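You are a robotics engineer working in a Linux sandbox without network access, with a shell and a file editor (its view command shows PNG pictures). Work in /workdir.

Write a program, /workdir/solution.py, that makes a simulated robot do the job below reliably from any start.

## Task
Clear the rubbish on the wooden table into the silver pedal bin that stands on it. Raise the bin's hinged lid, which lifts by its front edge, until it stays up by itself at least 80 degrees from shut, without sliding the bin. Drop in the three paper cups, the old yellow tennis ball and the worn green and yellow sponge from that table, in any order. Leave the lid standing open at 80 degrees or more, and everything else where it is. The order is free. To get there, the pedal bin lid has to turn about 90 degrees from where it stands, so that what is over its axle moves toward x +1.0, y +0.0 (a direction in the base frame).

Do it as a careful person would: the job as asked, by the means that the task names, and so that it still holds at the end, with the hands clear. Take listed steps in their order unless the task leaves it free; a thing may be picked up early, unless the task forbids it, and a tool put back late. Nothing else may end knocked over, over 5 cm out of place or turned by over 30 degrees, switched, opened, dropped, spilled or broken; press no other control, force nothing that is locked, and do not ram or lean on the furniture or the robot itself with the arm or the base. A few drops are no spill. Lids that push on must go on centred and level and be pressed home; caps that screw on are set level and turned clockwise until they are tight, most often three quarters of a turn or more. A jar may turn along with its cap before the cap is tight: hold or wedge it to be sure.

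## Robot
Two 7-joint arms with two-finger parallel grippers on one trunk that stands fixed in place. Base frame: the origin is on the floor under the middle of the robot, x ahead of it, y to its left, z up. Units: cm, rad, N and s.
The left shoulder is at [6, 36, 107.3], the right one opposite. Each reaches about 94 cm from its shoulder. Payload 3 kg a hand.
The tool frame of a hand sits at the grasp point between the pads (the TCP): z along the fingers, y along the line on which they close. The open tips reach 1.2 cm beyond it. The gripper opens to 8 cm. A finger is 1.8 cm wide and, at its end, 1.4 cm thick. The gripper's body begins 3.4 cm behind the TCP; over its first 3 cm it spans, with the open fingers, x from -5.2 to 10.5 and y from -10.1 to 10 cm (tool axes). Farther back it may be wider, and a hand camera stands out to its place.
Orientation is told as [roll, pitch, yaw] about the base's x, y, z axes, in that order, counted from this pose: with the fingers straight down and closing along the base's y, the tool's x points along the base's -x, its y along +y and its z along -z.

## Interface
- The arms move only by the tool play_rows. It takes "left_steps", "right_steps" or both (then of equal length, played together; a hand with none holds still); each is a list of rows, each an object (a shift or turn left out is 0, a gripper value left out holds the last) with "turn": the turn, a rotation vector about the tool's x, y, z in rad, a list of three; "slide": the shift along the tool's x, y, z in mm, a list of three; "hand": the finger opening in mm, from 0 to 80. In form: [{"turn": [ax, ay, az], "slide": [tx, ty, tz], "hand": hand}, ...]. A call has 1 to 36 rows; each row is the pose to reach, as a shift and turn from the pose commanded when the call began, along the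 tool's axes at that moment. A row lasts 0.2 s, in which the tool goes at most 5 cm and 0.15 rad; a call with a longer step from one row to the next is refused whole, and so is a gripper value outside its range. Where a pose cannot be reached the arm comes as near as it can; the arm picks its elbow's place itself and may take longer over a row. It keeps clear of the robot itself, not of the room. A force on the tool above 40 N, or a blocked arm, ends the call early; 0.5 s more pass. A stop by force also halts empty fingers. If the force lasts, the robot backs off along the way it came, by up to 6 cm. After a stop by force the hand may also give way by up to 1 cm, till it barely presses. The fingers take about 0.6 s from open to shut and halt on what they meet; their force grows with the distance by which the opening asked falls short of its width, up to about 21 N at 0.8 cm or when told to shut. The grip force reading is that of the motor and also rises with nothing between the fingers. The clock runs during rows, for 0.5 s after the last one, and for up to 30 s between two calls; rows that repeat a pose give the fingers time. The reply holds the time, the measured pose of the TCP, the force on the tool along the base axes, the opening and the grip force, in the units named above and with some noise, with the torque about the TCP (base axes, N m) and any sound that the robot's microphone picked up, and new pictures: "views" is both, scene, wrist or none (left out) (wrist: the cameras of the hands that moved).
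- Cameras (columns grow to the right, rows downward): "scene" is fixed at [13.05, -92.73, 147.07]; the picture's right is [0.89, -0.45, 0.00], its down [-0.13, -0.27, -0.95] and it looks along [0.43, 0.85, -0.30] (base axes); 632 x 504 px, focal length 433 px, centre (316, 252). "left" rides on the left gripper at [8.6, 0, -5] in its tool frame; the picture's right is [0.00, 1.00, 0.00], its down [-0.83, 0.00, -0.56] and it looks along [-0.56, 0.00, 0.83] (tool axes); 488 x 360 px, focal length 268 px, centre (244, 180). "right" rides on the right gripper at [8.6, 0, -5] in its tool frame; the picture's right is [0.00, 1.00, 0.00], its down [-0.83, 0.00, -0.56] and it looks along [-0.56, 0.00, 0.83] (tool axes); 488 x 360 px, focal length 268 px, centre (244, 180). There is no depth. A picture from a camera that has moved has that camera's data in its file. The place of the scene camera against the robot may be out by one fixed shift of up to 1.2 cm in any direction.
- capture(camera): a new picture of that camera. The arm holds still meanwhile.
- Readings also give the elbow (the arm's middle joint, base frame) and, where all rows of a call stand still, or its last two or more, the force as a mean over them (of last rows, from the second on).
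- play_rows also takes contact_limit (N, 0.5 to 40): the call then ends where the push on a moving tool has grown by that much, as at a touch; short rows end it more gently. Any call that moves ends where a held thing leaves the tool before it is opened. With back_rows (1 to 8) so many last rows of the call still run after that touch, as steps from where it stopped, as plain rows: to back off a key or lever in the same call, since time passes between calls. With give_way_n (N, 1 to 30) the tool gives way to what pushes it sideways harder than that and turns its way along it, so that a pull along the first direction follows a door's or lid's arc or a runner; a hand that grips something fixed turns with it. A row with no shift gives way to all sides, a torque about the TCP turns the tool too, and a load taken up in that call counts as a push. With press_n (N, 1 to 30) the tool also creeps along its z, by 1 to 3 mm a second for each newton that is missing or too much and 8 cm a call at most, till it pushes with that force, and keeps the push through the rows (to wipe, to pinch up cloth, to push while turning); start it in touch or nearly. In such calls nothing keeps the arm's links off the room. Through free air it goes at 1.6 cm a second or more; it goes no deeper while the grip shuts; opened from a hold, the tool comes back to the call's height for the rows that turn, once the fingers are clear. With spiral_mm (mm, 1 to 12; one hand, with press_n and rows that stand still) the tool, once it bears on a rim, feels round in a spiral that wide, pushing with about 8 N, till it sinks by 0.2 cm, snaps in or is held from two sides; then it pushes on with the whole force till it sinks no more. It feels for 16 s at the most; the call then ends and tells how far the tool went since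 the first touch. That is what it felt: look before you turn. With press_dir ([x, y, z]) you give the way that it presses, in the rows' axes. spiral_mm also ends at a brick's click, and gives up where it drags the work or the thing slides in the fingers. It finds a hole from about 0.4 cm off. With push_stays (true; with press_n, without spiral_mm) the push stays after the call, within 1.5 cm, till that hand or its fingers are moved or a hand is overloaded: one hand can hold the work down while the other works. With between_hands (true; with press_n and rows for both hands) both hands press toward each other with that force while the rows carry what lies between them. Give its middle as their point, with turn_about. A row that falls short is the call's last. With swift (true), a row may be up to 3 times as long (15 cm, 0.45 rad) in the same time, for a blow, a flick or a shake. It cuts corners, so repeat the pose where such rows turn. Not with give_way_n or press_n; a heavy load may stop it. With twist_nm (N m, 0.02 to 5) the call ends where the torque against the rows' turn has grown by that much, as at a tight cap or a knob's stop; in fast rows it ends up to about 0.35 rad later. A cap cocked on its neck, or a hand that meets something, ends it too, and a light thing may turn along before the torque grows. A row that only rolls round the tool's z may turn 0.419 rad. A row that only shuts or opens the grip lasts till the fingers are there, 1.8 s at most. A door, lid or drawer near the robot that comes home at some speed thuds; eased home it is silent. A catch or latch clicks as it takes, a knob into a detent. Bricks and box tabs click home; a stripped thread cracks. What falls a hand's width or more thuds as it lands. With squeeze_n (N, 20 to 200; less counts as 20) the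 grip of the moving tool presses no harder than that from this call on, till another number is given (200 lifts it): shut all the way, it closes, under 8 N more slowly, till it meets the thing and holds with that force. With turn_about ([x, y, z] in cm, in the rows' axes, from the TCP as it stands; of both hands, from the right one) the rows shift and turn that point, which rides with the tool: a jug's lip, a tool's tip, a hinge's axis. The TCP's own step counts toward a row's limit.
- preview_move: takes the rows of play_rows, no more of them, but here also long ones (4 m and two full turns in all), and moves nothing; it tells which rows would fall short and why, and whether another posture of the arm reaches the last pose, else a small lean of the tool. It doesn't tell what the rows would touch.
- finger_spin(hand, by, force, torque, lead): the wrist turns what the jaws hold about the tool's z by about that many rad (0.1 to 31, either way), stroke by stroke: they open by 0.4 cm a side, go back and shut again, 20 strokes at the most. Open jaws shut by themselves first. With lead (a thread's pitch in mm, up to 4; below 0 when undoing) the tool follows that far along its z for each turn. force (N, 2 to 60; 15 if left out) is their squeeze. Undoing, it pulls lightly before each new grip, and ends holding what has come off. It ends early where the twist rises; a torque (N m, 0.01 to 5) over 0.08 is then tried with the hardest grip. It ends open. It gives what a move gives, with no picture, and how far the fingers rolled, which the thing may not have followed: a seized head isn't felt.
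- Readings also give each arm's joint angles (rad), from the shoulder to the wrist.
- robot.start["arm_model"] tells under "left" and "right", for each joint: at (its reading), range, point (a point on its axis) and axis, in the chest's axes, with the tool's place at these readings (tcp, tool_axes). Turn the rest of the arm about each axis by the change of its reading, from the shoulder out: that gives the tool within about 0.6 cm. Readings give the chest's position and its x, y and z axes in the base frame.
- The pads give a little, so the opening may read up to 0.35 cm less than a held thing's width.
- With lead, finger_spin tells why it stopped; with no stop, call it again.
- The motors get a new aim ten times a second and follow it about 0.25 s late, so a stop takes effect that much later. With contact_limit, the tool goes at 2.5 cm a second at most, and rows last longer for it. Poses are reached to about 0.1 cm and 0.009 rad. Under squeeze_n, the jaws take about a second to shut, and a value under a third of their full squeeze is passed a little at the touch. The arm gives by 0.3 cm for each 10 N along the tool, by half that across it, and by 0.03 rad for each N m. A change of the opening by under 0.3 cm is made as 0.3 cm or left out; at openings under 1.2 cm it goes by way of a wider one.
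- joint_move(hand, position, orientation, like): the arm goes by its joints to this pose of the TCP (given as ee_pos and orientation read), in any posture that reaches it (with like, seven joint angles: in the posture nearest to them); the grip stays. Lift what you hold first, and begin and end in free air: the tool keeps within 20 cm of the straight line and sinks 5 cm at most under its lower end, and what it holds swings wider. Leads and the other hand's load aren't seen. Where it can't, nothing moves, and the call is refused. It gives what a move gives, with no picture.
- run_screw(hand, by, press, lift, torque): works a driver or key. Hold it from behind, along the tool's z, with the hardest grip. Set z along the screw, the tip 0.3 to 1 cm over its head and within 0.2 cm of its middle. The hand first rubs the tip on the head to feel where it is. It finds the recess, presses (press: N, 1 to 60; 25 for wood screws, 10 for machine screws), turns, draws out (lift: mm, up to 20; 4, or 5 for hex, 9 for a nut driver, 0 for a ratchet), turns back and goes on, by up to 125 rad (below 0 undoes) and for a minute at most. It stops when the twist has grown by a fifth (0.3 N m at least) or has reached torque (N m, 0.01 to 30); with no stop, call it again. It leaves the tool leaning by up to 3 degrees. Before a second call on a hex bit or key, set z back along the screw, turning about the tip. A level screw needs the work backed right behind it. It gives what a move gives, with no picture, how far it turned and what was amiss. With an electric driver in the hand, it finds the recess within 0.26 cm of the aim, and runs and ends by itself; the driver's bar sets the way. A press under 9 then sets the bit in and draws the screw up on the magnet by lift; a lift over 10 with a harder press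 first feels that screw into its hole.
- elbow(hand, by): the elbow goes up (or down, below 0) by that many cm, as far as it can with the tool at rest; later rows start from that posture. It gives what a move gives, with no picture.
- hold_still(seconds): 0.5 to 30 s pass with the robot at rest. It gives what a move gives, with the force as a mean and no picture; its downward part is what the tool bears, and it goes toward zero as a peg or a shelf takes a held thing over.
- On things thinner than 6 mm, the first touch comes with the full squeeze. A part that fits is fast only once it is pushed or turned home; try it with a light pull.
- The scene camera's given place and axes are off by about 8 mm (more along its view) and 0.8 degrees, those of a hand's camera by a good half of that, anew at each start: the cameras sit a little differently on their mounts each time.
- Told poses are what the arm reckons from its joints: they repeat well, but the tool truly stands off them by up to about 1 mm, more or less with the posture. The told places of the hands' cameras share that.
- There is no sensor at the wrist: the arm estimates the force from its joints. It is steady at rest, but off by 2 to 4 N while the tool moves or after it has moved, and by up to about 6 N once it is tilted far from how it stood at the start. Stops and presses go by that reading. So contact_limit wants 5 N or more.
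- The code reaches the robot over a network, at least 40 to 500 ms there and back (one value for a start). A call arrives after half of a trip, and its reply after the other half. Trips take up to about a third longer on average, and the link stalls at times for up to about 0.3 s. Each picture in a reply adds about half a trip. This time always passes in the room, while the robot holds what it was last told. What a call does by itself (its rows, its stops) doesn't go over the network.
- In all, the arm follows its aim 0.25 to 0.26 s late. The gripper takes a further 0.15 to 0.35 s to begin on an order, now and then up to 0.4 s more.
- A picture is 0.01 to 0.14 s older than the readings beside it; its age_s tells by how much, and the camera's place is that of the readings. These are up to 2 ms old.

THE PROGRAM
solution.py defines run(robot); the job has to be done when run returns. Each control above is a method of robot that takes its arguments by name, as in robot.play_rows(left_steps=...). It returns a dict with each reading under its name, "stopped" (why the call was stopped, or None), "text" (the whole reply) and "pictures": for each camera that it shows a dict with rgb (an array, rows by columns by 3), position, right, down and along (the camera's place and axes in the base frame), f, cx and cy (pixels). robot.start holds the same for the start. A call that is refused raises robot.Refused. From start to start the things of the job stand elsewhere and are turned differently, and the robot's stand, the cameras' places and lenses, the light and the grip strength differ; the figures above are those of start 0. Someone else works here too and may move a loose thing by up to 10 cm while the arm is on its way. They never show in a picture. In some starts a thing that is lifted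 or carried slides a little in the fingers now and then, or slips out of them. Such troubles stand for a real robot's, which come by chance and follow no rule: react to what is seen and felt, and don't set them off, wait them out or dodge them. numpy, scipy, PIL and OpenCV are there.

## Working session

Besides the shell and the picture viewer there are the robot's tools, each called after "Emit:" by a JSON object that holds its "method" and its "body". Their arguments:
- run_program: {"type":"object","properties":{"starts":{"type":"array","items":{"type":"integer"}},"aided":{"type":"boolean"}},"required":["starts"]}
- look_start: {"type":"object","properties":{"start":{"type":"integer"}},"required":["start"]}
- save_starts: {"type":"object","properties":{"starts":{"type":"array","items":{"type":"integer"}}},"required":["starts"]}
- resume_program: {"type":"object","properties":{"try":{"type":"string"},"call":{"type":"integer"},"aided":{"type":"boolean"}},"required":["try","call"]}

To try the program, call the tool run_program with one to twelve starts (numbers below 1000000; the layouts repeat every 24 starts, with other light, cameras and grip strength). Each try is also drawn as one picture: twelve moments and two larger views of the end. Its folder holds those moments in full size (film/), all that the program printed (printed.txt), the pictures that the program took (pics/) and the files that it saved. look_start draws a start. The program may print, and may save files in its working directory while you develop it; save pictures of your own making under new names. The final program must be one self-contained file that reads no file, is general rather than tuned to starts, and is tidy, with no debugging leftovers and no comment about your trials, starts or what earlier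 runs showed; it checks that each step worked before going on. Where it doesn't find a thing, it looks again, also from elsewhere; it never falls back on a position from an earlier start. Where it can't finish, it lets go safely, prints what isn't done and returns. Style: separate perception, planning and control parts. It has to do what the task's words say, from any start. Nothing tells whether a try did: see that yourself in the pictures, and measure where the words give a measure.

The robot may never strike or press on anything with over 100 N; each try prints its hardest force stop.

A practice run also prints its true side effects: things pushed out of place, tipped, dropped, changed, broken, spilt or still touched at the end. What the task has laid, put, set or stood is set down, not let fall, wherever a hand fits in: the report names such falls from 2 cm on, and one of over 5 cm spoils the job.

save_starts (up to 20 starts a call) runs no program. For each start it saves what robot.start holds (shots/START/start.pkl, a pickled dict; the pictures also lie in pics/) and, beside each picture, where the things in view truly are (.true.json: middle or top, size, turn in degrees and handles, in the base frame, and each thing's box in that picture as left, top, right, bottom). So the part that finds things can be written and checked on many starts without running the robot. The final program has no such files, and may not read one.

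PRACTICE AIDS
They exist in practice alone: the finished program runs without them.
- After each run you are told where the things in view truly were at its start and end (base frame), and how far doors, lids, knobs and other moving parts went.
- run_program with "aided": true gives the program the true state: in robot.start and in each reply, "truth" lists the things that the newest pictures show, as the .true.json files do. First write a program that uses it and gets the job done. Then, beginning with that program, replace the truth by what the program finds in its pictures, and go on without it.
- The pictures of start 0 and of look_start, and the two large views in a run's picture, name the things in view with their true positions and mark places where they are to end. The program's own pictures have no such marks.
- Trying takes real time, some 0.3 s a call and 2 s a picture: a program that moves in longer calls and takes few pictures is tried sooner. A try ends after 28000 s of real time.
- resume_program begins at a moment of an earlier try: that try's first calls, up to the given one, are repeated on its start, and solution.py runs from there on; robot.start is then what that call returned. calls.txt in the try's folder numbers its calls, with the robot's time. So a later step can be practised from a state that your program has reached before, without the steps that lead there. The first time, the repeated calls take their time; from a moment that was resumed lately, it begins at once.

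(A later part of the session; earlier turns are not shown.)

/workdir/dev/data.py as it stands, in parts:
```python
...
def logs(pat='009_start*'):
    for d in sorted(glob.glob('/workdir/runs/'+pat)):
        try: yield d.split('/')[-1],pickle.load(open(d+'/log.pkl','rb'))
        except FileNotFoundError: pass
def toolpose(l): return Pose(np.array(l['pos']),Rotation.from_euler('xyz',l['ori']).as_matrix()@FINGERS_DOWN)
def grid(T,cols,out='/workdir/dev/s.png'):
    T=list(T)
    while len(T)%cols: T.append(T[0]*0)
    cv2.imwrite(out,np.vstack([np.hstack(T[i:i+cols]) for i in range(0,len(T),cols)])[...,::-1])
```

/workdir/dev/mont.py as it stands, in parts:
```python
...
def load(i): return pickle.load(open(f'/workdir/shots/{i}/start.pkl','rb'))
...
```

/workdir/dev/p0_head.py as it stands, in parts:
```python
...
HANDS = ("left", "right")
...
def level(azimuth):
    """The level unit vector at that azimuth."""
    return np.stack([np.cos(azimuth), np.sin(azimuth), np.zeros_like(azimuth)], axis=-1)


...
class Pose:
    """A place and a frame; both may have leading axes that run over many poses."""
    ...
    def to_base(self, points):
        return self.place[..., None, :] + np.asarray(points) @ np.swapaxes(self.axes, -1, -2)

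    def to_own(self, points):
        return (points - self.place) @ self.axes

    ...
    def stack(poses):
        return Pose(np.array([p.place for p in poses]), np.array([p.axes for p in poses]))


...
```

```bash
cd /workdir/dev; cat p3_ctl.py spy.py e6.py data.py tr.py mont.py tp.py
```

```text
# ======================================================================================
# Control
# ======================================================================================

ROW_TURN = 0.13
ROWS_PER_CALL = 36


class Hands:
    """Moves the arms and keeps the newest readings."""

    def __init__(self, robot):
        self.robot = robot
        self.reading = robot.start

    def pose(self, hand):
        angles = Rotation.from_euler("xyz", self.reading[hand + "_orientation"])
        return Pose(np.array(self.reading[hand + "_ee_pos"], float), angles.as_matrix() @ FINGERS_DOWN)

    def posture(self, hand):
        return np.array(self.reading[hand + "_joint angles"], float)

    def width(self, hand):
        return self.reading[hand + "_width"]

    def is_at(self, hand, pose):
        here = self.pose(hand)
        return (np.linalg.norm(here.place - pose.place) < 1.0
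                and np.linalg.norm(turn_between(here.axes, pose.axes)) < 0.06)

    def play(self, hand, poses, opening=None, **options):
        here = self.pose(hand)
        rows = [{"slide": (10 * here.to_own(pose.place)).tolist(),
                 "turn": turn_between(here.axes, pose.axes).tolist()} for pose in poses]
        if opening is not None:
            rows = [dict(row, hand=10 * opening) for row in rows]
        self.reading = self.robot.play_rows(**{hand + "_steps": rows}, **options)
        return not self.reading["stopped"]

    def move(self, hand, stations, pace=4.5, eased=True, **options):
        """Go through the stations in straight legs, at most pace cm a row. True on arrival."""
        poses, here = [], self.pose(hand)
        for station in stations:
            rows = max(np.linalg.norm(station.place - here.place) / pace,
                       np.linalg.norm(turn_between(here.axes, station.axes)) / ROW_TURN, 0.5)
            count = int(np.ceil(rows * (1.5 if eased else 1.0)))
            shares = np.arange(1, count + 1) / count
            poses += [here.toward(station, s * s * (3 - 2 * s) if eased else s) for s in shares]
            here = station
        for first in range(0, len(poses), ROWS_PER_CALL):
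            part = poses[first:first + ROWS_PER_CALL]
            if not self.play(hand, part, **options) or not self.is_at(hand, part[-1]):
                return False
        return True

    def grip(self, hand, opening):
        self.play(hand, [self.pose(hand)] * 2, opening)

    def take_posture(self, hand, pose, posture):
        """Go by the joints to that pose in that posture. True on arrival."""
        if self.is_at(hand, pose) and np.abs(self.posture(hand) - posture).max() < 0.08:
            return True
        angles = Rotation.from_matrix(pose.axes @ FINGERS_DOWN).as_euler("xyz")
        try:
            self.reading = self.robot.joint_move(hand=hand, position=pose.place.tolist(),
                                                 orientation=angles.tolist(), like=posture.tolist())
        except self.robot.Refused:
            return False
        return self.is_at(hand, pose)


import pickle, os
class Spy:
    """dev wrapper: logs notes and keeps pictures with their tool poses"""
    def __init__(s,robot):
        s.r=robot; s.start=robot.start; s.Refused=robot.Refused; s.n=0; s.last=robot.start; s.log=[]; s.tag=''
        s.keep(robot.start)
    def keep(s,rep):
        for c,p in (rep.get('pictures') or {}).items():
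            if c!='scene': s.log.append(dict(n=s.n,cam=c,pic=p,tag=s.tag,truth=rep.get('truth'),pos=s.last[c+'_ee_pos'],ori=s.last[c+'_orientation'],width=s.last[c+'_width']))
    def __getattr__(s,name):
        def call(**kw):
            s.n+=1
            try: rep=getattr(s.r,name)(**kw)
            except s.Refused as e: print('   REFUSED',s.n,name,e); raise
            if 'time_s' in rep: s.last=rep
            notes=[l for l in rep['text'].split('\n') if l and not l.startswith(('left_','right_','chest','time_s','taken')) and 'joints allow' not in l and 'every row' not in l]
            if notes or rep['stopped']: print('   [%d %s t=%s]'%(s.n,name,s.last['time_s']),rep['stopped'],notes)
            s.keep(rep); return rep
        return call
    def save(s): pickle.dump(s.log,open('log.pkl','wb'))
class TrueClutter:
    def __init__(s,foot): s.f=foot
    def distance(s,P):
        x,y,z=np.moveaxis(P-s.f,-1,0)
        return np.minimum.reduce([outside_by(abs(x+1)-11,abs(y+55)-17,z-16),outside_by(abs(x-12)-17,abs(y-62)-24,z-7),38-x])
def things_of(T):
    out=[]
    for t in T:
        n=t['name']
        if n=='paper cup':
            if t['tilt']>20: continue
            out.append(Thing('cup',Pose(np.array(t['centre']),np.eye(3))))
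        elif n=='tennis ball': out.append(Thing('ball',Pose(np.array(t['centre']),np.eye(3))))
        elif n=='sponge':
            C=np.array(t['corners'])[:,:2]; e=[C[1]-C[0],C[2]-C[1]]; e=max(e,key=np.linalg.norm)
            out.append(Thing('sponge',Pose(np.array(t['centre']),turn(azimuth_of(e)*UP))))
    return out
def run(robot):
    robot=Spy(robot)
    try: job(robot)
    finally: robot.save()
def job(robot):
    np.set_printoptions(precision=1,suppress=True)
    H=Hands(robot); arms={h:Arm(h,robot.start) for h in HANDS}
    b=[t for t in robot.start['truth'] if t['name']=='pedal bin'][0]; b=Bin(np.array([*b['centre'][:2],TABLE_Z]),0.0)
    def home(h):
        H.move(h,[arms[h].ready_pose()],opening=8); return H.take_posture(h,arms[h].ready_pose(),arms[h].ready_postures()[0])
    def look(h,tag):
        robot.tag=tag; return things_of(robot.capture(camera=h)['truth'])
    def survey():
        out=[]
        for h in HANDS:
            for t in look(h,'survey'):
                if np.linalg.norm((t.pose.place-b.foot)[:2])>12 and not any(np.linalg.norm(t.pose.place-o.pose.place)<1 for o in out): out.append(t)
        return out
    def scene(h,things):
        o=HANDS[h=='left']; return Scene(b,things,TrueClutter(b.foot),arms[o].balls(H.posture(o)))
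    for h in HANDS: home(h)
    things=survey()
    r=min([r for r in (plan_lid(arms[h],scene(h,things)) for h in HANDS) if r],key=lambda r:r.cost); h=r.hand
    H.take_posture(h,arms[h].ready_pose(),r.posture)
    ok=[H.move(h,r.stations[:1],opening=0)]; look(h,'overtab'); ok+=[H.move(h,r.stations[1:2])]; look(h,'beforetab')
    ok+=[H.move(h,r.stations[2:3],contact_limit=8),H.move(h,r.stations[3:-2],pace=1.5,eased=False),H.move(h,r.stations[-2:])]
    print('lid',h,ok,'post err',np.abs(H.posture(h)-r.end_posture).max()); b.lid_angle=LID_AIM
    home(h)
    for h in HANDS:
        p=arms[h].ready_pose(); H.move(h,[Pose(p.place,pointing(azimuth_of(b.lid().place-p.place),0.45))]); look(h,'lidlook'); home(h)
    for attempt in range(9):
        things=survey(); best=None
        for t in sorted(things,key=lambda t:t.pose.place[0]):
            rest=[x for x in things if x is not t]
            R=[r for r in (plan_disposal(arms[h],scene(h,rest),t) for h in HANDS) if r]
            if R: best=min(R,key=lambda r:r.cost); break
        if not best: break
        r=best; h=r.hand; print(t.kind,t.pose.place,h,'cost %.1f'%r.cost,'t',H.reading['time_s'])
        def moved(tag):
            n=min([x for x in look(h,tag) if x.kind==t.kind],key=lambda x:np.linalg.norm(x.pose.place-t.pose.place),default=None)
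            d=n.pose.place-t.pose.place if n else np.ones(3)*99
            if np.linalg.norm(d)>0.4: print('   MOVED at',tag,d,'hand off by',H.pose(h).place-t.pose.place); return True
        H.take_posture(h,arms[h].ready_pose(),r.posture)
        H.move(h,r.stations[:1],opening=r.opening)
        if moved('staging'): home(h); continue
        H.move(h,r.stations[1:2])
        if moved('look'): H.move(h,r.stations[:1]); home(h); continue
        H.move(h,[r.stations[2].backed(6)])
        if moved('near'): H.move(h,r.stations[1::-1]); home(h); continue
        ok=H.move(h,r.stations[2:3],contact_limit=8)
        if moved('at'): H.move(h,r.stations[1::-1]); home(h); continue
        H.grip(h,0); w=[H.width(h)]; f=H.reading[h+'_finger_force']
        ok2=H.move(h,r.stations[3:4],pace=3); look(h,'lifted'); w.append(H.width(h))
        ok3=ok2 and H.move(h,r.stations[4:]); w.append(H.width(h)); err=np.abs(H.posture(h)-r.end_posture).max()
        print('   ',ok,ok2,ok3,w,f,'post err %.2f'%err)
        if not ok3:
            print('    LOST at',H.pose(h).place); look(h,'lost'); H.grip(h,8); H.move(h,r.stations[4:]); home(h); continue
        d=plan_drop(arms[h],scene(h,rest),H.posture(h),load_balls(t,r.stations[2]),r.opening)
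        ok4=H.move(h,d.stations[:2]); held=look(h,'over'); ok5=ok4 and H.move(h,d.stations[2:]); w=H.width(h)
        print('    drop',ok4,ok5,w,d.stations[2].place-b.foot,[x.pose.place-b.foot for x in held if x.pose.place[2]>100],'post err %.2f'%np.abs(H.posture(h)-d.end_posture).max())
        H.grip(h,r.opening); look(h,'released'); H.move(h,[d.stations[1],d.stations[0],r.stations[0]]); home(h)
import pickle,glob
exec(open('/workdir/dev/p0_head.py').read())
def logs(pat='009_start*'):
    for d in sorted(glob.glob('/workdir/runs/'+pat)):
        try: yield d.split('/')[-1],pickle.load(open(d+'/log.pkl','rb'))
        except FileNotFoundError: pass
def toolpose(l): return Pose(np.array(l['pos']),Rotation.from_euler('xyz',l['ori']).as_matrix()@FINGERS_DOWN)
def grid(T,cols,out='/workdir/dev/s.png'):
    T=list(T)
    while len(T)%cols: T.append(T[0]*0)
    cv2.imwrite(out,np.vstack([np.hstack(T[i:i+cols]) for i in range(0,len(T),cols)])[...,::-1])
import json, sys
from mont import load
def truth(i):
    out=[]
    for c in ('scene','right','left'):
        for t in json.load(open(f'/workdir/shots/{i}/pics/000_{c}.true.json'))['things']:
            if not any(o['name']==t['name'] and o['centre']==t['centre'] for o in out): out.append(t)
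    return out
if __name__=='__main__':
  for i in range(20):
    s=load(i); T=truth(i)
    print(i,'chest',s['chest position'],'L',s['left_ee_pos'],'R',s['right_ee_pos'])
    for t in sorted(T,key=lambda t:t['name']):
        n=t['name']
        if n=='pedal bin lid': print('   lid',t['centre'],t['handles'],t['axis'],t['pivot'],t['now'],t['shut_open'])
        elif n=='pedal bin': print('   bin',t['size'],t['yaw'],t['foot_top_z'],end='')
    print('   ',' '.join(f"{t['name'][-4:]}{t['centre']}{t.get('tilt','') or ''}" for t in sorted(T,key=lambda t:t['name']) if 'bin' not in t['name']))
import pickle, numpy as np, cv2, sys
def load(i): return pickle.load(open(f'/workdir/shots/{i}/start.pkl','rb'))
if __name__=='__main__':
    for g in range(5):
        rows=[]
        for i in range(4*g,4*g+4):
            s=load(i)
            ims=[s['pictures'][c]['rgb'] for c in ('scene','right','left')]
            ims[0]=cv2.resize(ims[0],(451,360),interpolation=cv2.INTER_AREA)
            r=np.hstack(ims).copy()
            cv2.putText(r,str(i),(5,25),0,0.9,(255,0,0),2)
            rows.append(r)
        cv2.imwrite(f'/workdir/dev/m{g}.png',np.vstack(rows)[...,::-1])
import sys,time
exec(open('p0_head.py').read()); exec(open('p2_plan.py').read())
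from tr import truth, load
class TrueClutter:
    def __init__(s,foot): s.f=foot
    def distance(s,P):
        x,y,z=np.moveaxis(P-s.f,-1,0)
        return np.minimum.reduce([outside_by(abs(x+1)-11,abs(y+55)-17,z-16),outside_by(abs(x-12)-17,abs(y-62)-24,z-7),38-x])
def things_of(T):
    out=[]
    for t in T:
        n=t['name']
        if n=='paper cup':
            ax=np.eye(3)
            out.append(Thing('cup',Pose(np.array(t['centre']),ax)))
        elif n=='tennis ball': out.append(Thing('ball',Pose(np.array(t['centre']),np.eye(3))))
        elif n=='sponge':
            C=np.array(t['corners'])[:,:2]; e=[C[1]-C[0],C[2]-C[1]]; e=max(e,key=np.linalg.norm)
            out.append(Thing('sponge',Pose(np.array(t['centre']),turn(azimuth_of(e)*UP))))
    return out
def bin_of(T):
    b=[t for t in T if t['name']=='pedal bin'][0]
    return Bin(np.array([*b['centre'][:2],TABLE_Z]),0.0)
def describe(r):
    g=r.stations[2]; z=g.axes[:,2]
    return f"{r.hand[0]} c{r.cost:.1f} tilt{np.degrees(np.arccos(-z[2])):.0f} sw{r.posture[0]:.1f}"
if __name__=='__main__':
  np.set_printoptions(precision=2,suppress=True,linewidth=170)
  for i in map(int,sys.argv[1:]):
    s=load(i); T=truth(i); things=things_of(T); b=bin_of(T)
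    arms={h:Arm(h,s) for h in HANDS}
    if i==0: print(arms['left'].ready_postures(),arms['right'].ready_postures(),arms['left'].forward(arms['left'].ready_postures())[1][:,3])
    oth={h:arms[o].balls(arms[o].ready_postures()[0]) for h,o in (HANDS,HANDS[::-1])}
    t0=time.time()
    L=[plan_lid(arms[h],Scene(b,things,TrueClutter(b.foot),oth[h])) for h in HANDS]
    print(i,b.foot[:2],'lid',[r and round(r.cost,1) for r in L],'%.1fs'%(time.time()-t0))
    b.lid_angle=LID_AIM
    for t in sorted(things,key=lambda t:t.pose.place[0]):
        t0=time.time(); things=[x for x in things if x is not t]
        R=[plan_disposal(arms[h],Scene(b,things,TrueClutter(b.foot),oth[h]),t) for h in HANDS]
        print('    ',t.kind,t.pose.place[:2],[r and describe(r) for r in R],'%.1fs'%(time.time()-t0))
```

```bash
cd /workdir/dev; cat > v1.py <<'E'
from data import *
T=[]
for name,L in logs():
    S=[l for l in L if l['tag']=='survey'][:2]
    T+= [l['pic']['rgb'] for l in S[::1]]
grid(T[:12],4)
print(L[0]['pic'].keys(), L[2]['truth'])
E
python3 v1.py
```

```text
dict_keys(['position', 'right', 'down', 'along', 'f', 'cx', 'cy', 'age_s', 'rgb']) [{'name': 'pedal bin lid', 'centre': [69.9, 5.0, 112.3], 'handles': [[56.3, 5.0, 111.1]], 'moves': 'turns', 'axis': [0.0, 1.0, 0.0], 'pivot': [82.5, 5.0, 110.9], 'now': -0.0, 'shut_open': [0.0, 94.0]}, {'name': 'paper cup', 'centre': [56.9, -24.0, 81.6], 'size': [9.0, 8.8, 11.2], 'yaw': -20.0, 'tilt': 0, 'foot_top_z': [76.0, 87.2]}, {'name': 'pedal bin', 'centre': [70.0, 5.0, 93.2], 'size': [25.0, 25.0, 34.5], 'yaw': -90.0, 'tilt': 0, 'foot_top_z': [76.0, 110.5]}, {'name': 'paper cup', 'centre': [57.9, 40.6, 81.6], 'size': [9.0, 8.8, 11.2], 'yaw': 59.0, 'tilt': 0, 'foot_top_z': [76.0, 87.2]}, {'name': 'paper cup', 'centre': [84.6, -22.2, 81.6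], 'size': [9.0, 8.8, 11.2], 'yaw': 19.0, 'tilt': 0, 'foot_top_z': [76.0, 87.2]}, {'name': 'tennis ball', 'centre': [78.0, 38.7, 79.3], 'size': [6.6, 6.6, 6.6], 'yaw': 71.0, 'tilt': 0, 'foot_top_z': [76.0, 82.6]}, {'name': 'sponge', 'centre': [38.3, 27.8, 77.6], 'corners': [[34.9, 23.6, 76.3], [43.5, 26.3, 78.9], [41.7, 32.0, 76.3], [33.1, 29.3, 76.3]], 'top_z': 79.2}]
```

View /workdir/dev/s.png

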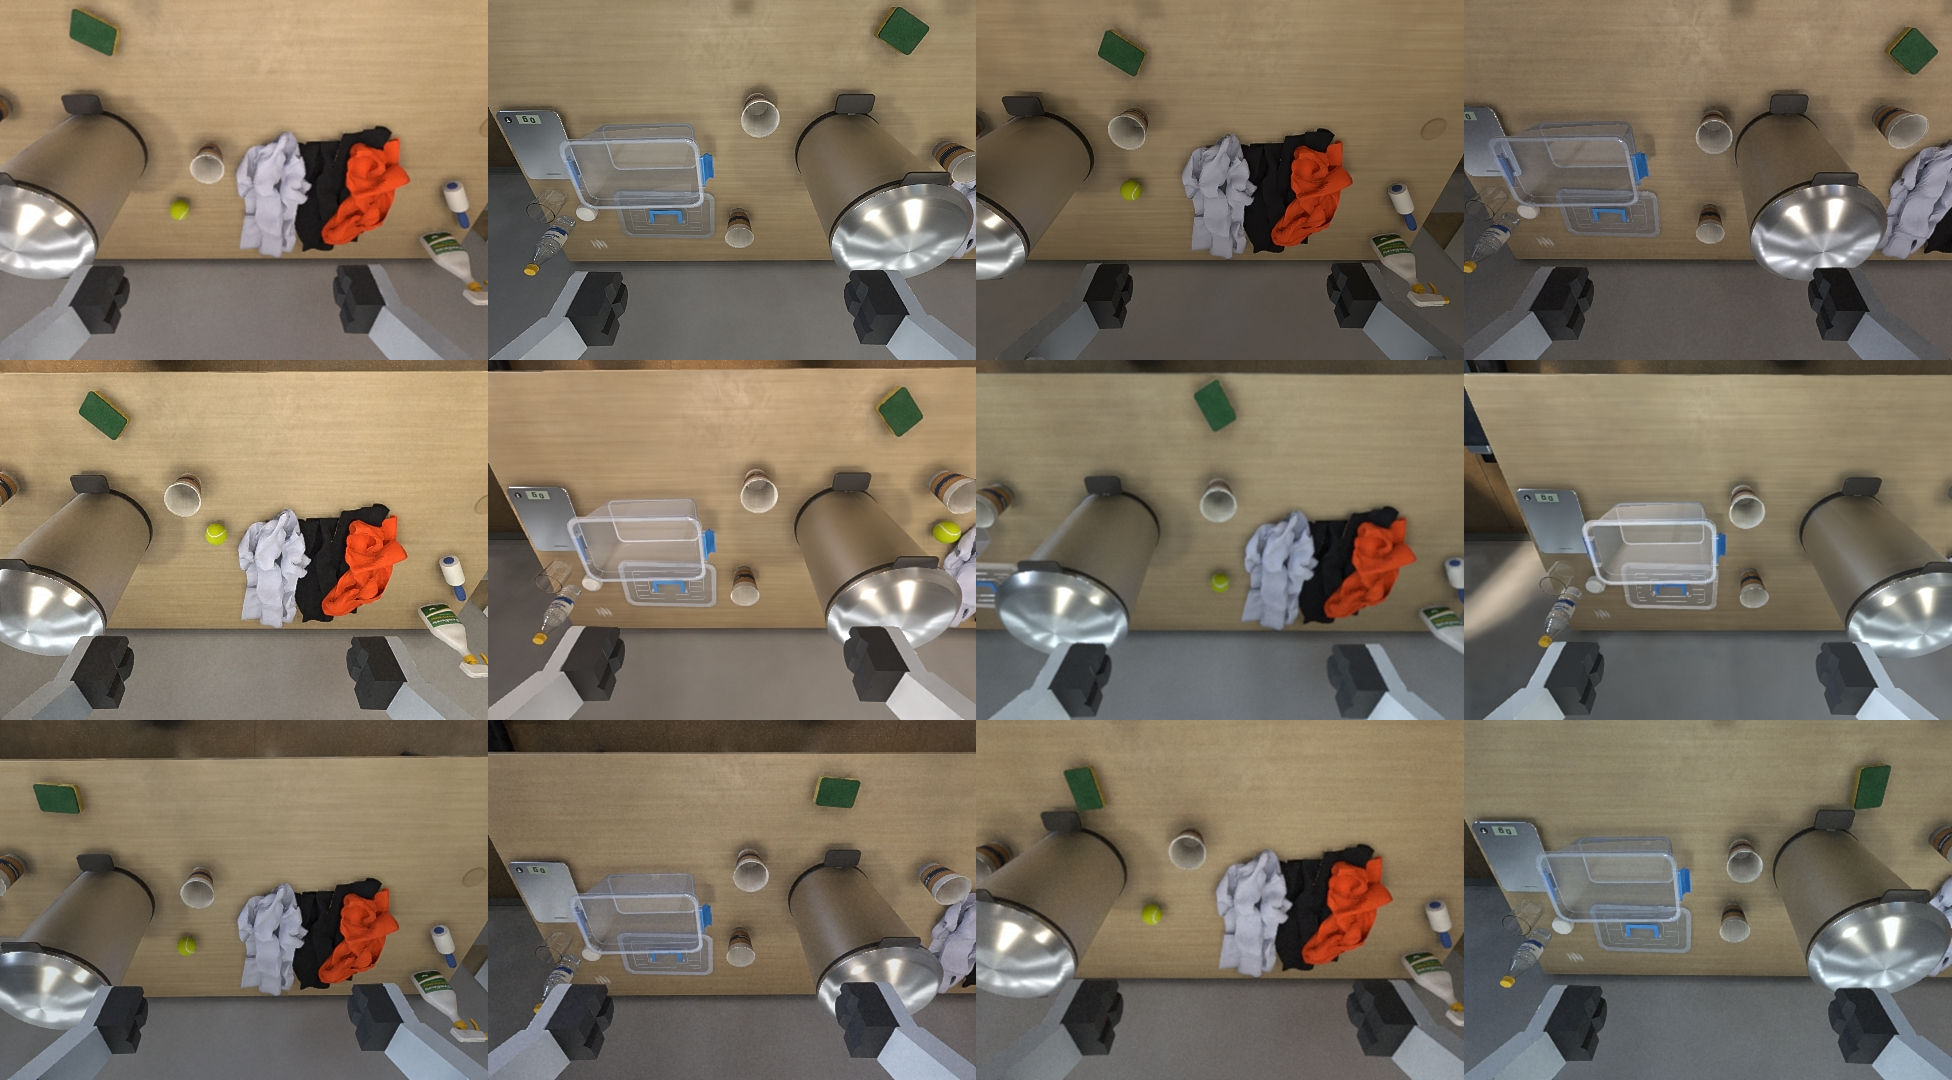

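```bash
cd /workdir/dev; cat > v1.py <<'E'
from data import *
import sys
T=[]
name,L=list(logs(sys.argv[1]))[0]
S=[l for l in L if l['tag'] in sys.argv[2].split(',')]
for l in S:
    im=l['pic']['rgb'].copy(); cv2.putText(im,l['tag'],(5,20),0,0.6,(255,0,0),2); T.append(im)
grid(T[:int(sys.argv[3])],4)
E
python3 v1.py 009_start3 look,near,lifted,over 16
```

```text
(no output)
```

View /workdir/dev/s.png

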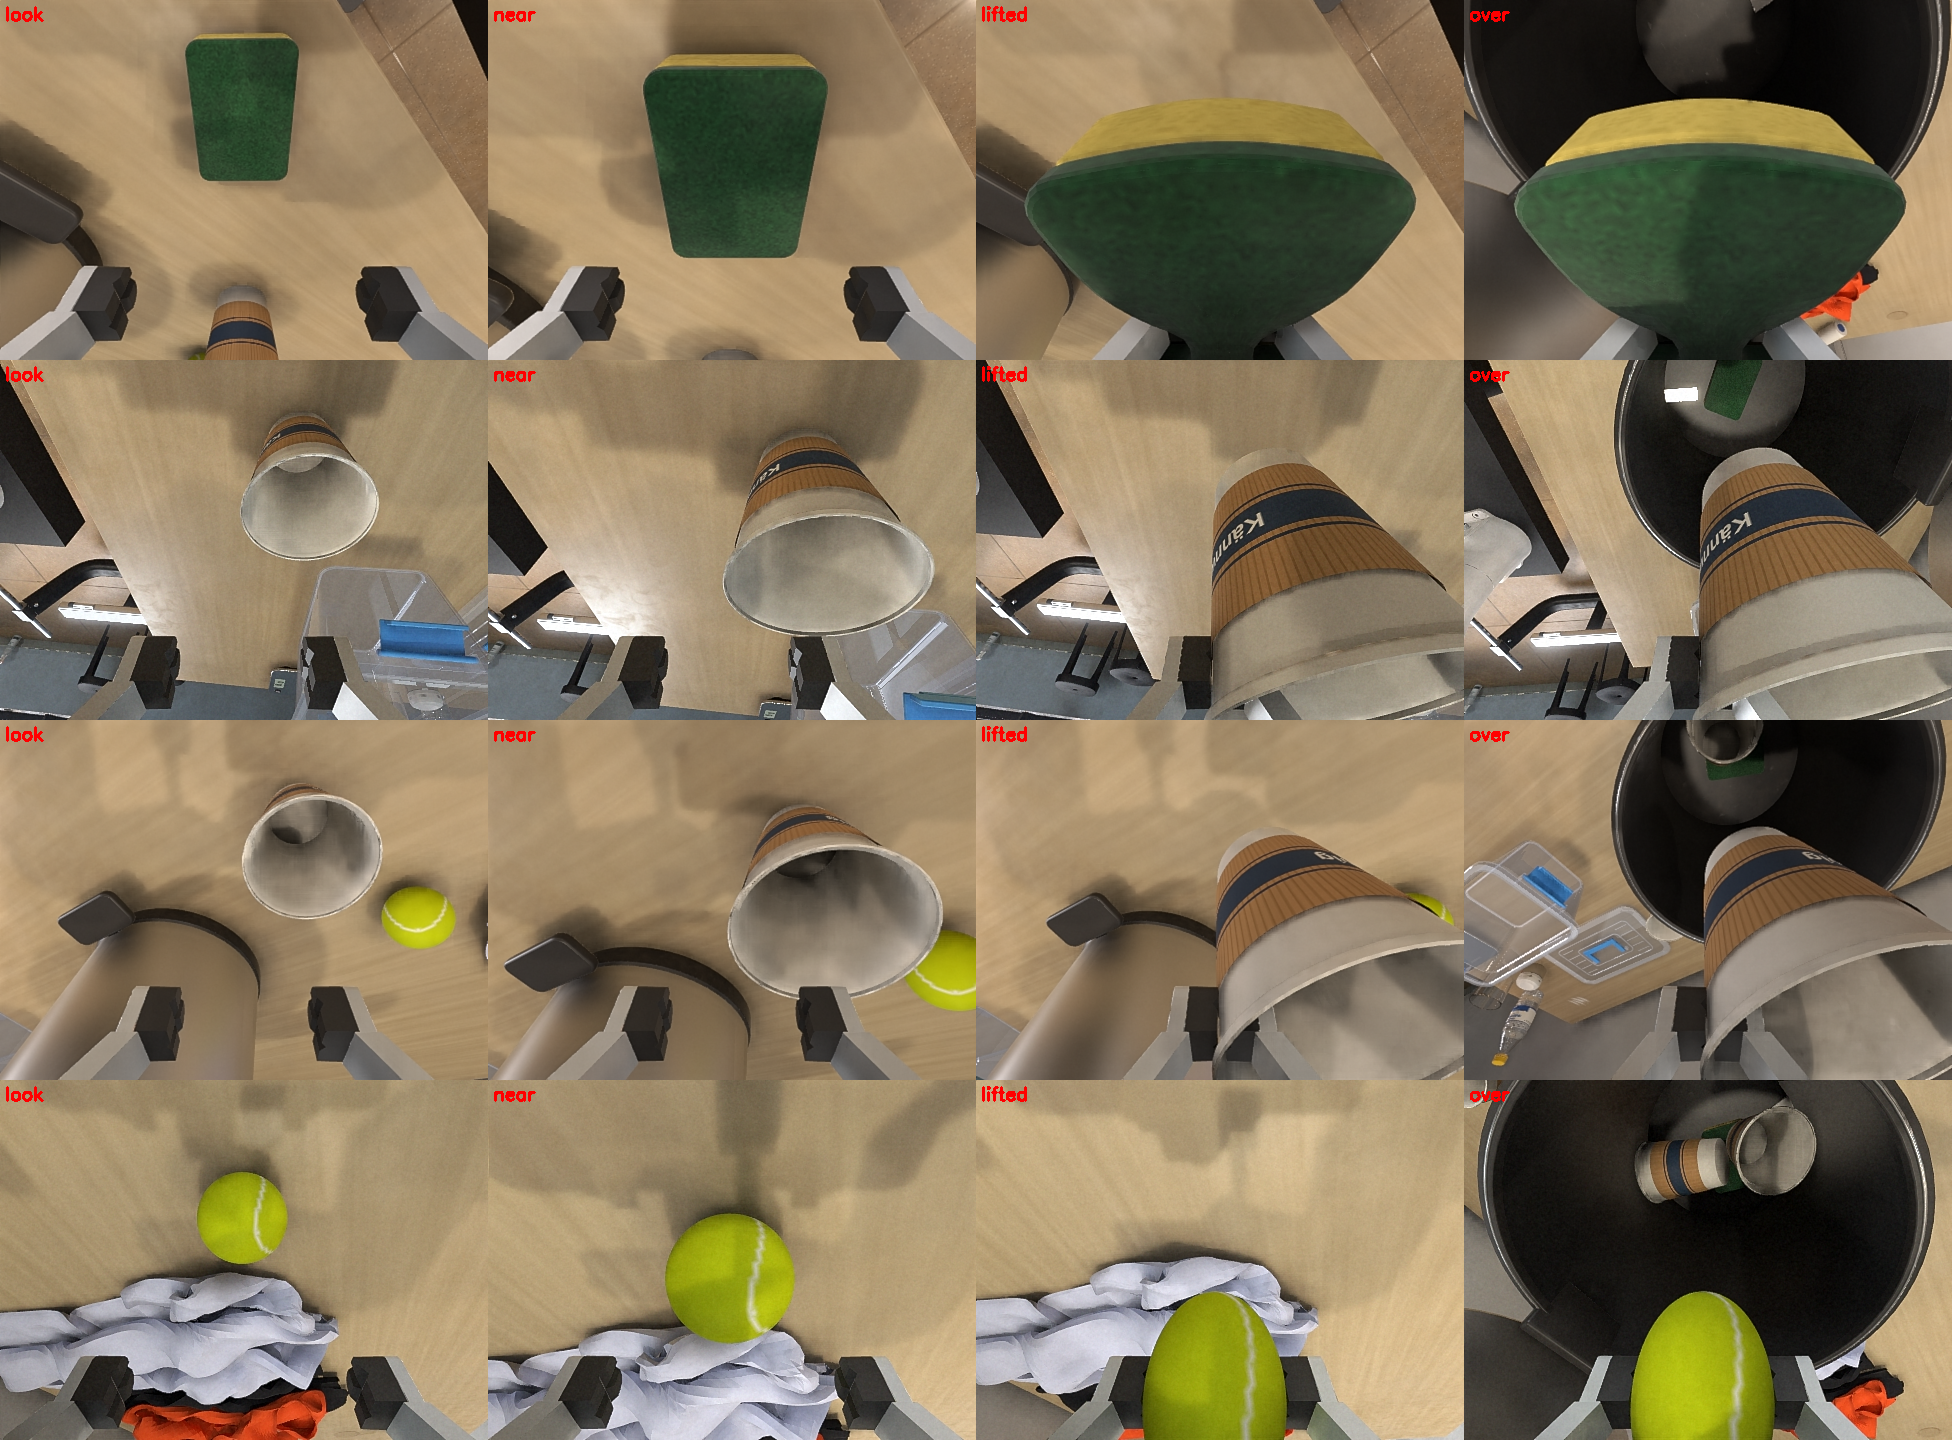

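```bash
cd /workdir/dev; cat > v2.py <<'E'
from data import *
T=[]
for name,L in list(logs())[:3]:
    for tag,i in (('survey',0),('look',0),('look',1),('overtab',0)):
        l=[l for l in L if l['tag']==tag][i]
        im=l['pic']['rgb'][240:360,30:270]
        im=(255*(im/255.)**0.6).astype(np.uint8)
        T.append(cv2.resize(im,None,fx=2,fy=2,interpolation=cv2.INTER_CUBIC))
        print(name,tag,l['width'])
grid(T,4)
E
python3 v2.py
```

```text
009_start10 survey 7.99
009_start10 look 7.99
009_start10 look 4.49
009_start10 overtab 0.0
009_start2 survey 8.01
009_start2 look 8.01
009_start2 look 4.51
009_start2 overtab 0.0
009_start3 survey 8.0
009_start3 look 8.0
009_start3 look 4.5
009_start3 overtab 0.0
```

View /workdir/dev/s.png

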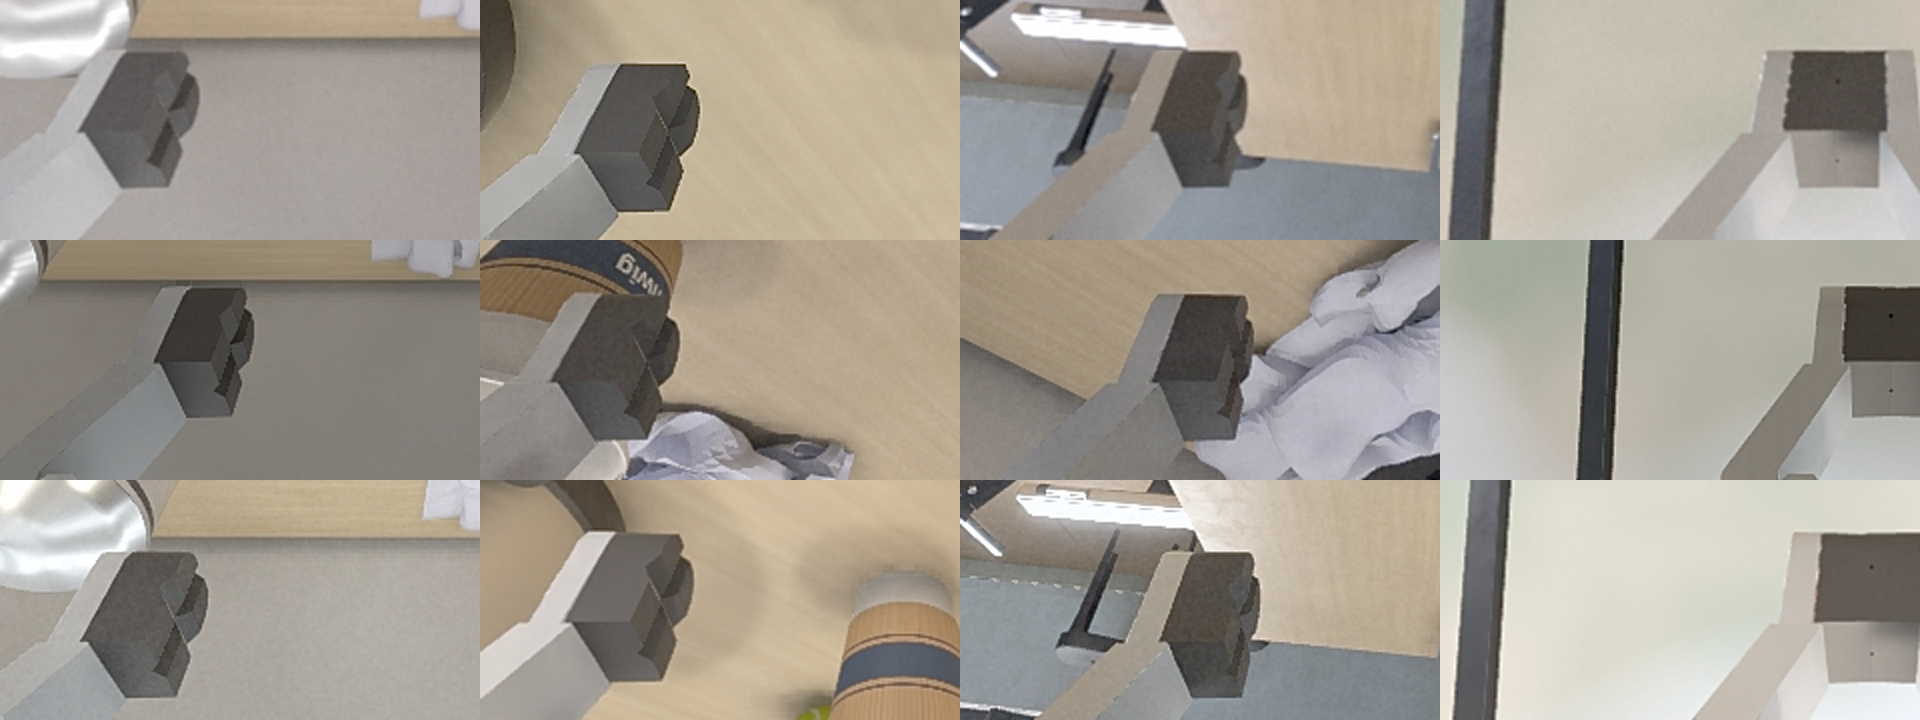

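```bash
cd /workdir/dev; cat > c1.py <<'E'
from data import *
from mont import load
import time
DIRECTIONS = level(np.linspace(0, 2 * np.pi, 32, endpoint=False))[:, :2]
def outline(pixels, count=48):
    corners = np.take_along_axis(pixels, np.argmax(pixels @ DIRECTIONS.T, -2)[..., None], -2)
    sides = np.roll(corners, -1, -2) - corners
    lengths = np.linalg.norm(sides, axis=-1)
    ends = np.cumsum(lengths, -1)
    marks = (np.arange(count) + 0.5) / count * ends[..., -1:]
    index = np.minimum((marks[..., None] > ends[..., None, :]).sum(-1), len(DIRECTIONS) - 1)
    along = np.take_along_axis(sides / (lengths[..., None] + 1e-9), index[..., None], -2)
    past = marks - np.take_along_axis(ends - lengths, index, -1)
    return np.take_along_axis(corners, index[..., None], -2) + past[..., None] * along, along @ [[0, -1], [1, 0]]
def sample(image, pixels):
    flat = pixels.reshape(-1, 2).T
    return ndimage.map_coordinates(image, flat[::-1], order=1, cval=np.nan).reshape(pixels.shape[:-1])
def climb(score, starts, steps, rounds=7):
    moves = np.array(list(product(*[(0, -s, s) if s else (0,) for s in steps])))
    for k in range(rounds):
        tries = starts[:, None] + moves * 0.6 ** k
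        scores = score(tries)
        starts = tries[np.arange(len(tries)), scores.argmax(1)]
    return starts, scores.max(1)
def pads(w,d):
    return np.array([[[x, s*(w/2+y), z] for x in (-d[0],d[0]) for y in (d[4],d[1]) for z in (d[2],d[3])] for s in (-1,1)])
def calib(pic,tool,w,d,start=None):
    L=np.log(cv2.GaussianBlur(pic['rgb'].astype(np.float32).mean(2),(0,0),0.7)+6)
    cam=Pose(np.array(pic['position']),np.stack([pic['right'],pic['down'],pic['along']],1))
    P=tool.to_base(pads(w,d).reshape(-1,3)).reshape(2,8,3)
    def proj(e):
        q=cam.to_own(P-(e@tool.axes.T)[...,None,None,:]); return np.array([pic['cx']-.5,pic['cy']-.5])+pic['f']*q[...,:2]/q[...,2:]
    def score(e,ds=(1,2.5,5)):
        p,n=outline(proj(e))
        return np.mean([np.nan_to_num(np.clip((sample(L,p+k*n)-sample(L,p-k*n))/0.4,-1,1)).mean((-1,-2)) for k in ds],0)
    if start is None:
        g=np.array(list(product(np.linspace(-1,1,11),repeat=3))); s=score(g); start=g[np.argsort(-s)[:4]]
    e,s=climb(score,start,[.12]*3); i=s.argmax()
    return e[i],s[i],proj(e[i])
if __name__=='__main__':
    np.set_printoptions(precision=2,suppress=True,linewidth=170)
    D=[]
    for i in range(20):
        s=load(i)
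        for h in HANDS: D.append((s['pictures'][h],toolpose(dict(pos=s[h+'_ee_pos'],ori=s[h+'_orientation'])),s[h+'_width']))
    print({k:v for k,v in D[0][0].items() if k!='rgb'})
    d=np.array([.87,1.0,-.65,1.15,0])
    t0=time.time(); R=[calib(*x,d) for x in D]; print(time.time()-t0)
    E=np.array([r[0] for r in R]); print(E.mean(0),E.std(0),np.array([r[1] for r in R]))
    T=[]
    for x,r in list(zip(D,R))[:12]:
        im=cv2.resize((255*(x[0]['rgb']/255.)**0.6).astype(np.uint8),None,fx=2,fy=2,interpolation=cv2.INTER_CUBIC)
        for p in r[2]:
            for q in outline(p)[0]: cv2.circle(im,tuple(np.int32(q*2+1)),1,(255,0,0),-1)
        T.append(im[480:,80:-80])
    grid(T,2)
E
python3 c1.py
```

```text
{'position': array([ 23.57,   9.63, 153.27]), 'right': array([ 0.,  1., -0.]), 'down': array([0.83, 0.  , 0.56]), 'along': array([ 0.56, -0.  , -0.83]), 'f': 268.3, 'cx': 244.0, 'cy': 180.0, 'age_s': 0.016}
5.261267185211182
[ 0.07  0.05 -0.2 ] [0.36 0.33 0.43] [0.67 0.68 0.73 0.65 0.71 0.68 0.7  0.81 0.61 0.67 0.75 0.7  0.67 0.69 0.61 0.68 0.76 0.77 0.64 0.71 0.69 0.68 0.64 0.67 0.67 0.7  0.72 0.64 0.68 0.74 0.78 0.64 0.66
 0.68 0.62 0.62 0.71 0.69 0.62 0.72]
```

View /workdir/dev/s.png

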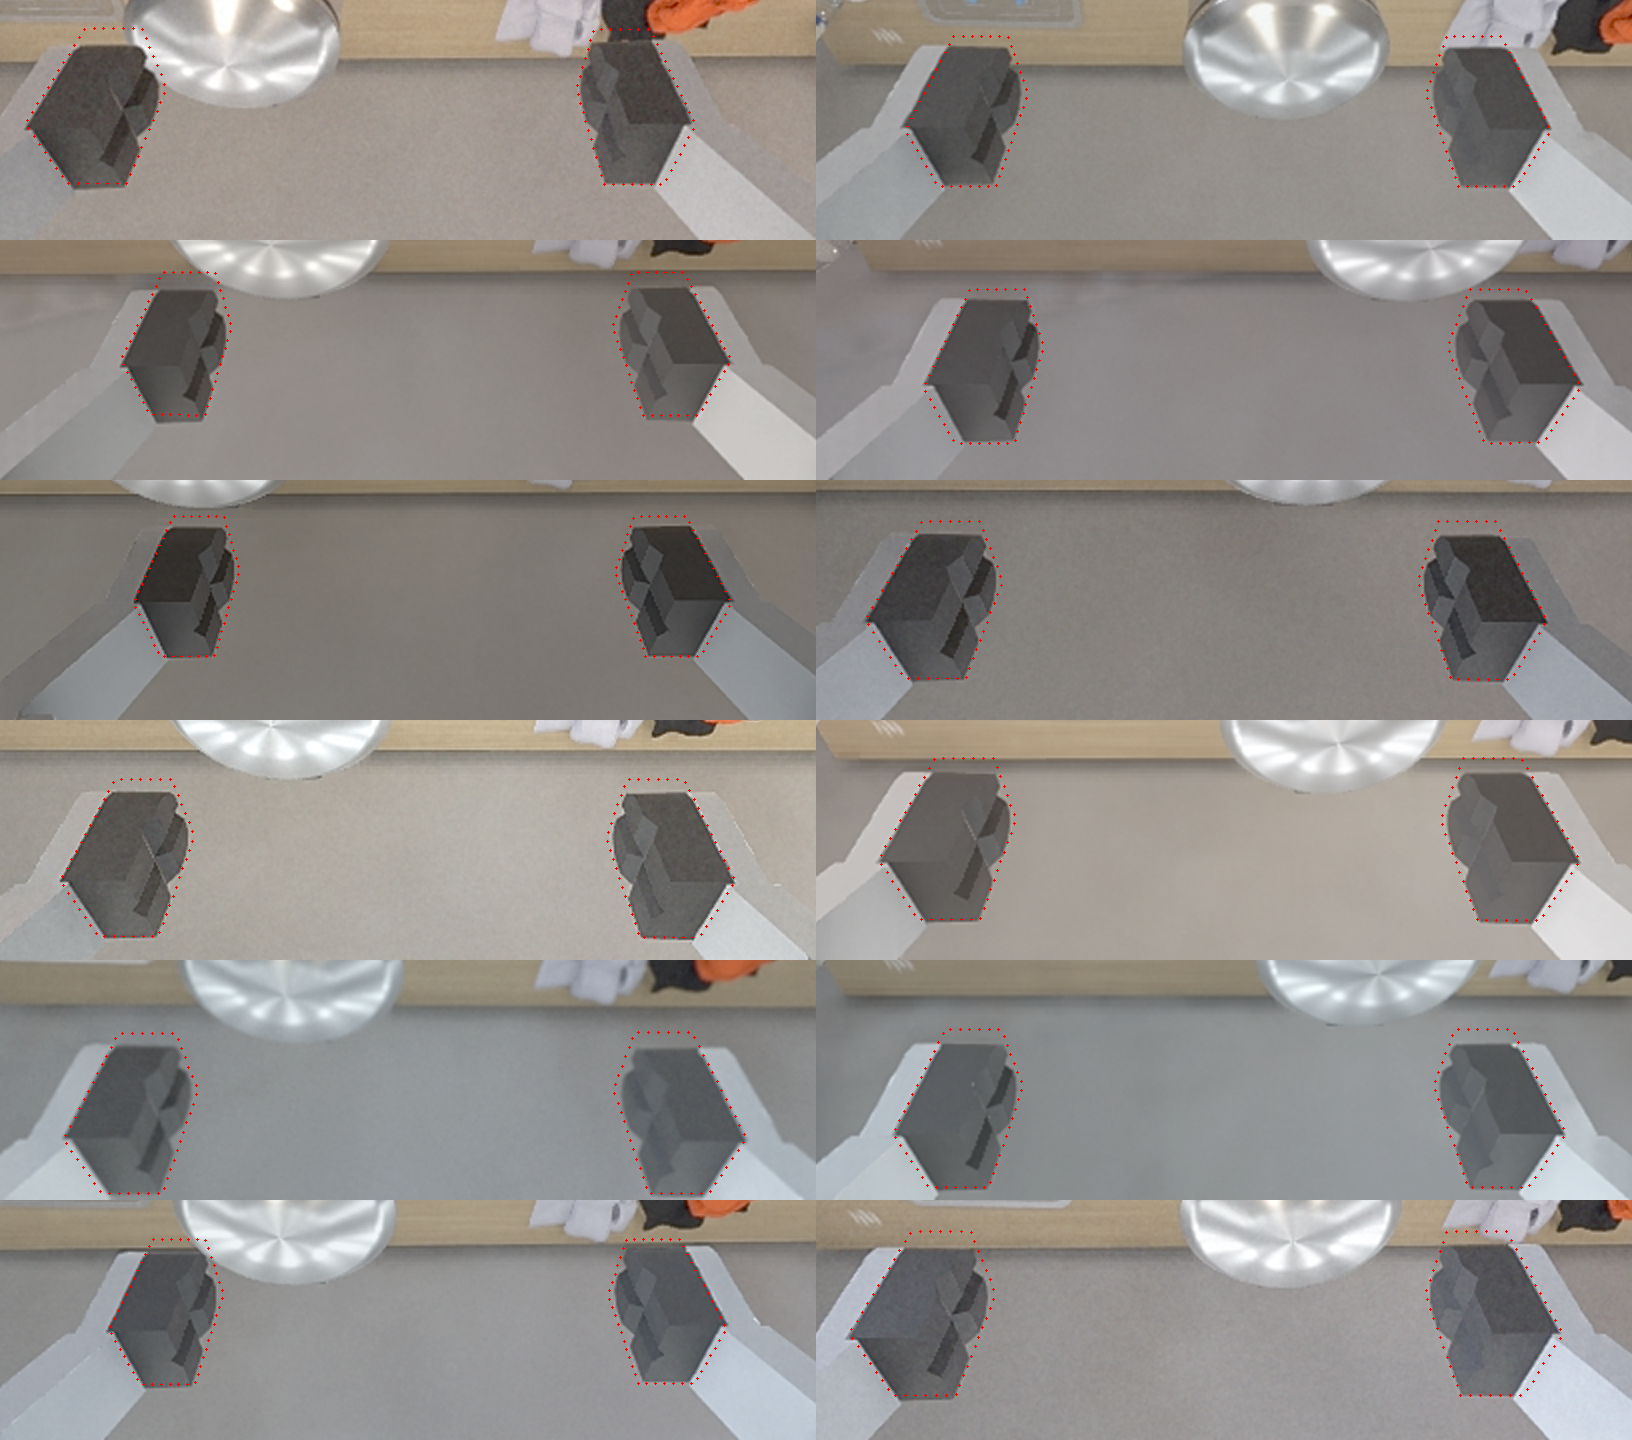

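```bash
cd /workdir/dev; cat > c2.py <<'E'
from c1 import *
np.set_printoptions(precision=3,suppress=True,linewidth=170)
D=[]
for i in range(20):
    s=load(i)
    for h in HANDS: D.append((s['pictures'][h],toolpose(dict(pos=s[h+'_ee_pos'],ori=s[h+'_orientation'])),s[h+'_width']))
print(D[0][0]['down'],D[0][0]['position'])
for name,L in logs():
    for l in [l for l in L if l['tag']=='look']: D.append((l['pic'],toolpose(l),l['width']))
d=np.array([.87,.95,-.8,.85,0.05])
E=[calib(*x,d)[0] for x in D]
def f(d):
    R=[calib(*x,d,start=e[None]) for x,e in zip(D[::2],E[::2])]; return -np.mean([r[1] for r in R])
for it in range(3):
    for k in range(5):
        c=[d+np.eye(5)[k]*s*(.08,.05,.03)[it] for s in (-1,0,1)]; v=[f(x) for x in c]; d=c[np.argmin(v)]
    R=[calib(*x,d) for x in D]; E=np.array([r[0] for r in R]); print(d,min(v),E[:40].mean(0),E[:40].std(0))
print(np.c_[E[40:],[x[2] for x in D[40:]],[r[1] for r in R[40:]]])
E
python3 c2.py
```

```text
[0.827 0.    0.562] [ 23.57   9.63 153.27]
[ 0.87  0.95 -0.72  0.85  0.05] -0.8976615 [ 0.079  0.05  -0.277] [0.354 0.331 0.426]
[ 0.87  1.   -0.72  0.85  0.05] -0.8991454 [ 0.144  0.05  -0.318] [0.355 0.332 0.428]
[ 0.87  0.97 -0.69  0.85  0.05] -0.90285176 [ 0.1    0.05  -0.267] [0.353 0.332 0.424]
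[[-0.09  -0.12   0.092  7.99   0.916]
 [ 0.39   0.528 -0.446  4.49   0.898]
 [-0.039 -0.109  0.115  4.45   0.852]
 [ 0.324  0.517 -0.4    7.96   0.925]
 [-0.062 -0.19   0.034  4.45   0.907]
 [-0.219  0.314 -0.082  8.01   0.912]
 [-0.124  0.299 -0.171  4.51   0.936]
 [-0.113  0.2   -0.114  4.51   0.831]
 [ 0.628 -0.41  -0.817  8.01   0.938]
 [-0.108  0.243 -0.127  4.51   0.924]
 [-0.367 -0.097  0.054  8.     0.925]
 [ 0.254  0.156  0.06   4.5    0.864]
 [-0.295 -0.023  0.004  4.5    0.939]
 [ 0.206  0.194  0.158  8.     0.831]
 [-0.28  -0.049 -0.017  4.5    0.914]
 [-0.242  0.009  0.076  4.5    0.941]
 [ 0.289  0.016  0.366  7.99   0.865]
 [ 0.385  0.039  0.294  4.49   0.871]
 [ 0.358  0.079  0.222  4.49   0.725]
 [ 0.448 -0.119  0.126  4.49   0.911]
 [ 0.308  0.097  0.406  7.96   0.854]
 [ 0.463 -0.181 -0.536  7.99   0.719]
 [-0.397  0.183  0.017  4.49   0.906]
 [-0.446  0.172  0.054  4.49   0.901]
 [-0.527  0.24   0.089  4.45   0.916]
 [ 0.345 -0.126 -0.546  7.99   0.904]
 [-0.401 -0.297  0.162  8.     0.916]
 [-0.402 -0.373  0.078  4.49   0.81 ]
 [-0.355 -0.283  0.151  4.5    0.924]
 [-0.691 -0.534  0.102  7.96   0.923]
 [-0.216 -0.35   0.082  4.5    0.95 ]
 [-0.478 -0.119 -0.317  8.01   0.636]
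 [-0.361  0.037 -0.323  4.51   0.935]
 [ 0.112  0.099 -0.535  4.51   0.957]
 [ 0.033  0.119 -0.51   7.96   0.917]
 [-0.29   0.023 -0.375  4.51   0.954]
 [ 0.369  0.068 -0.643  7.99   0.897]
 [ 0.224 -0.421 -0.589  4.45   0.645]
 [ 0.449 -0.4   -0.529  4.49   0.925]
 [ 0.286 -0.462 -0.465  7.99   0.826]
 [ 0.464  0.097 -0.705  4.49   0.935]]
```

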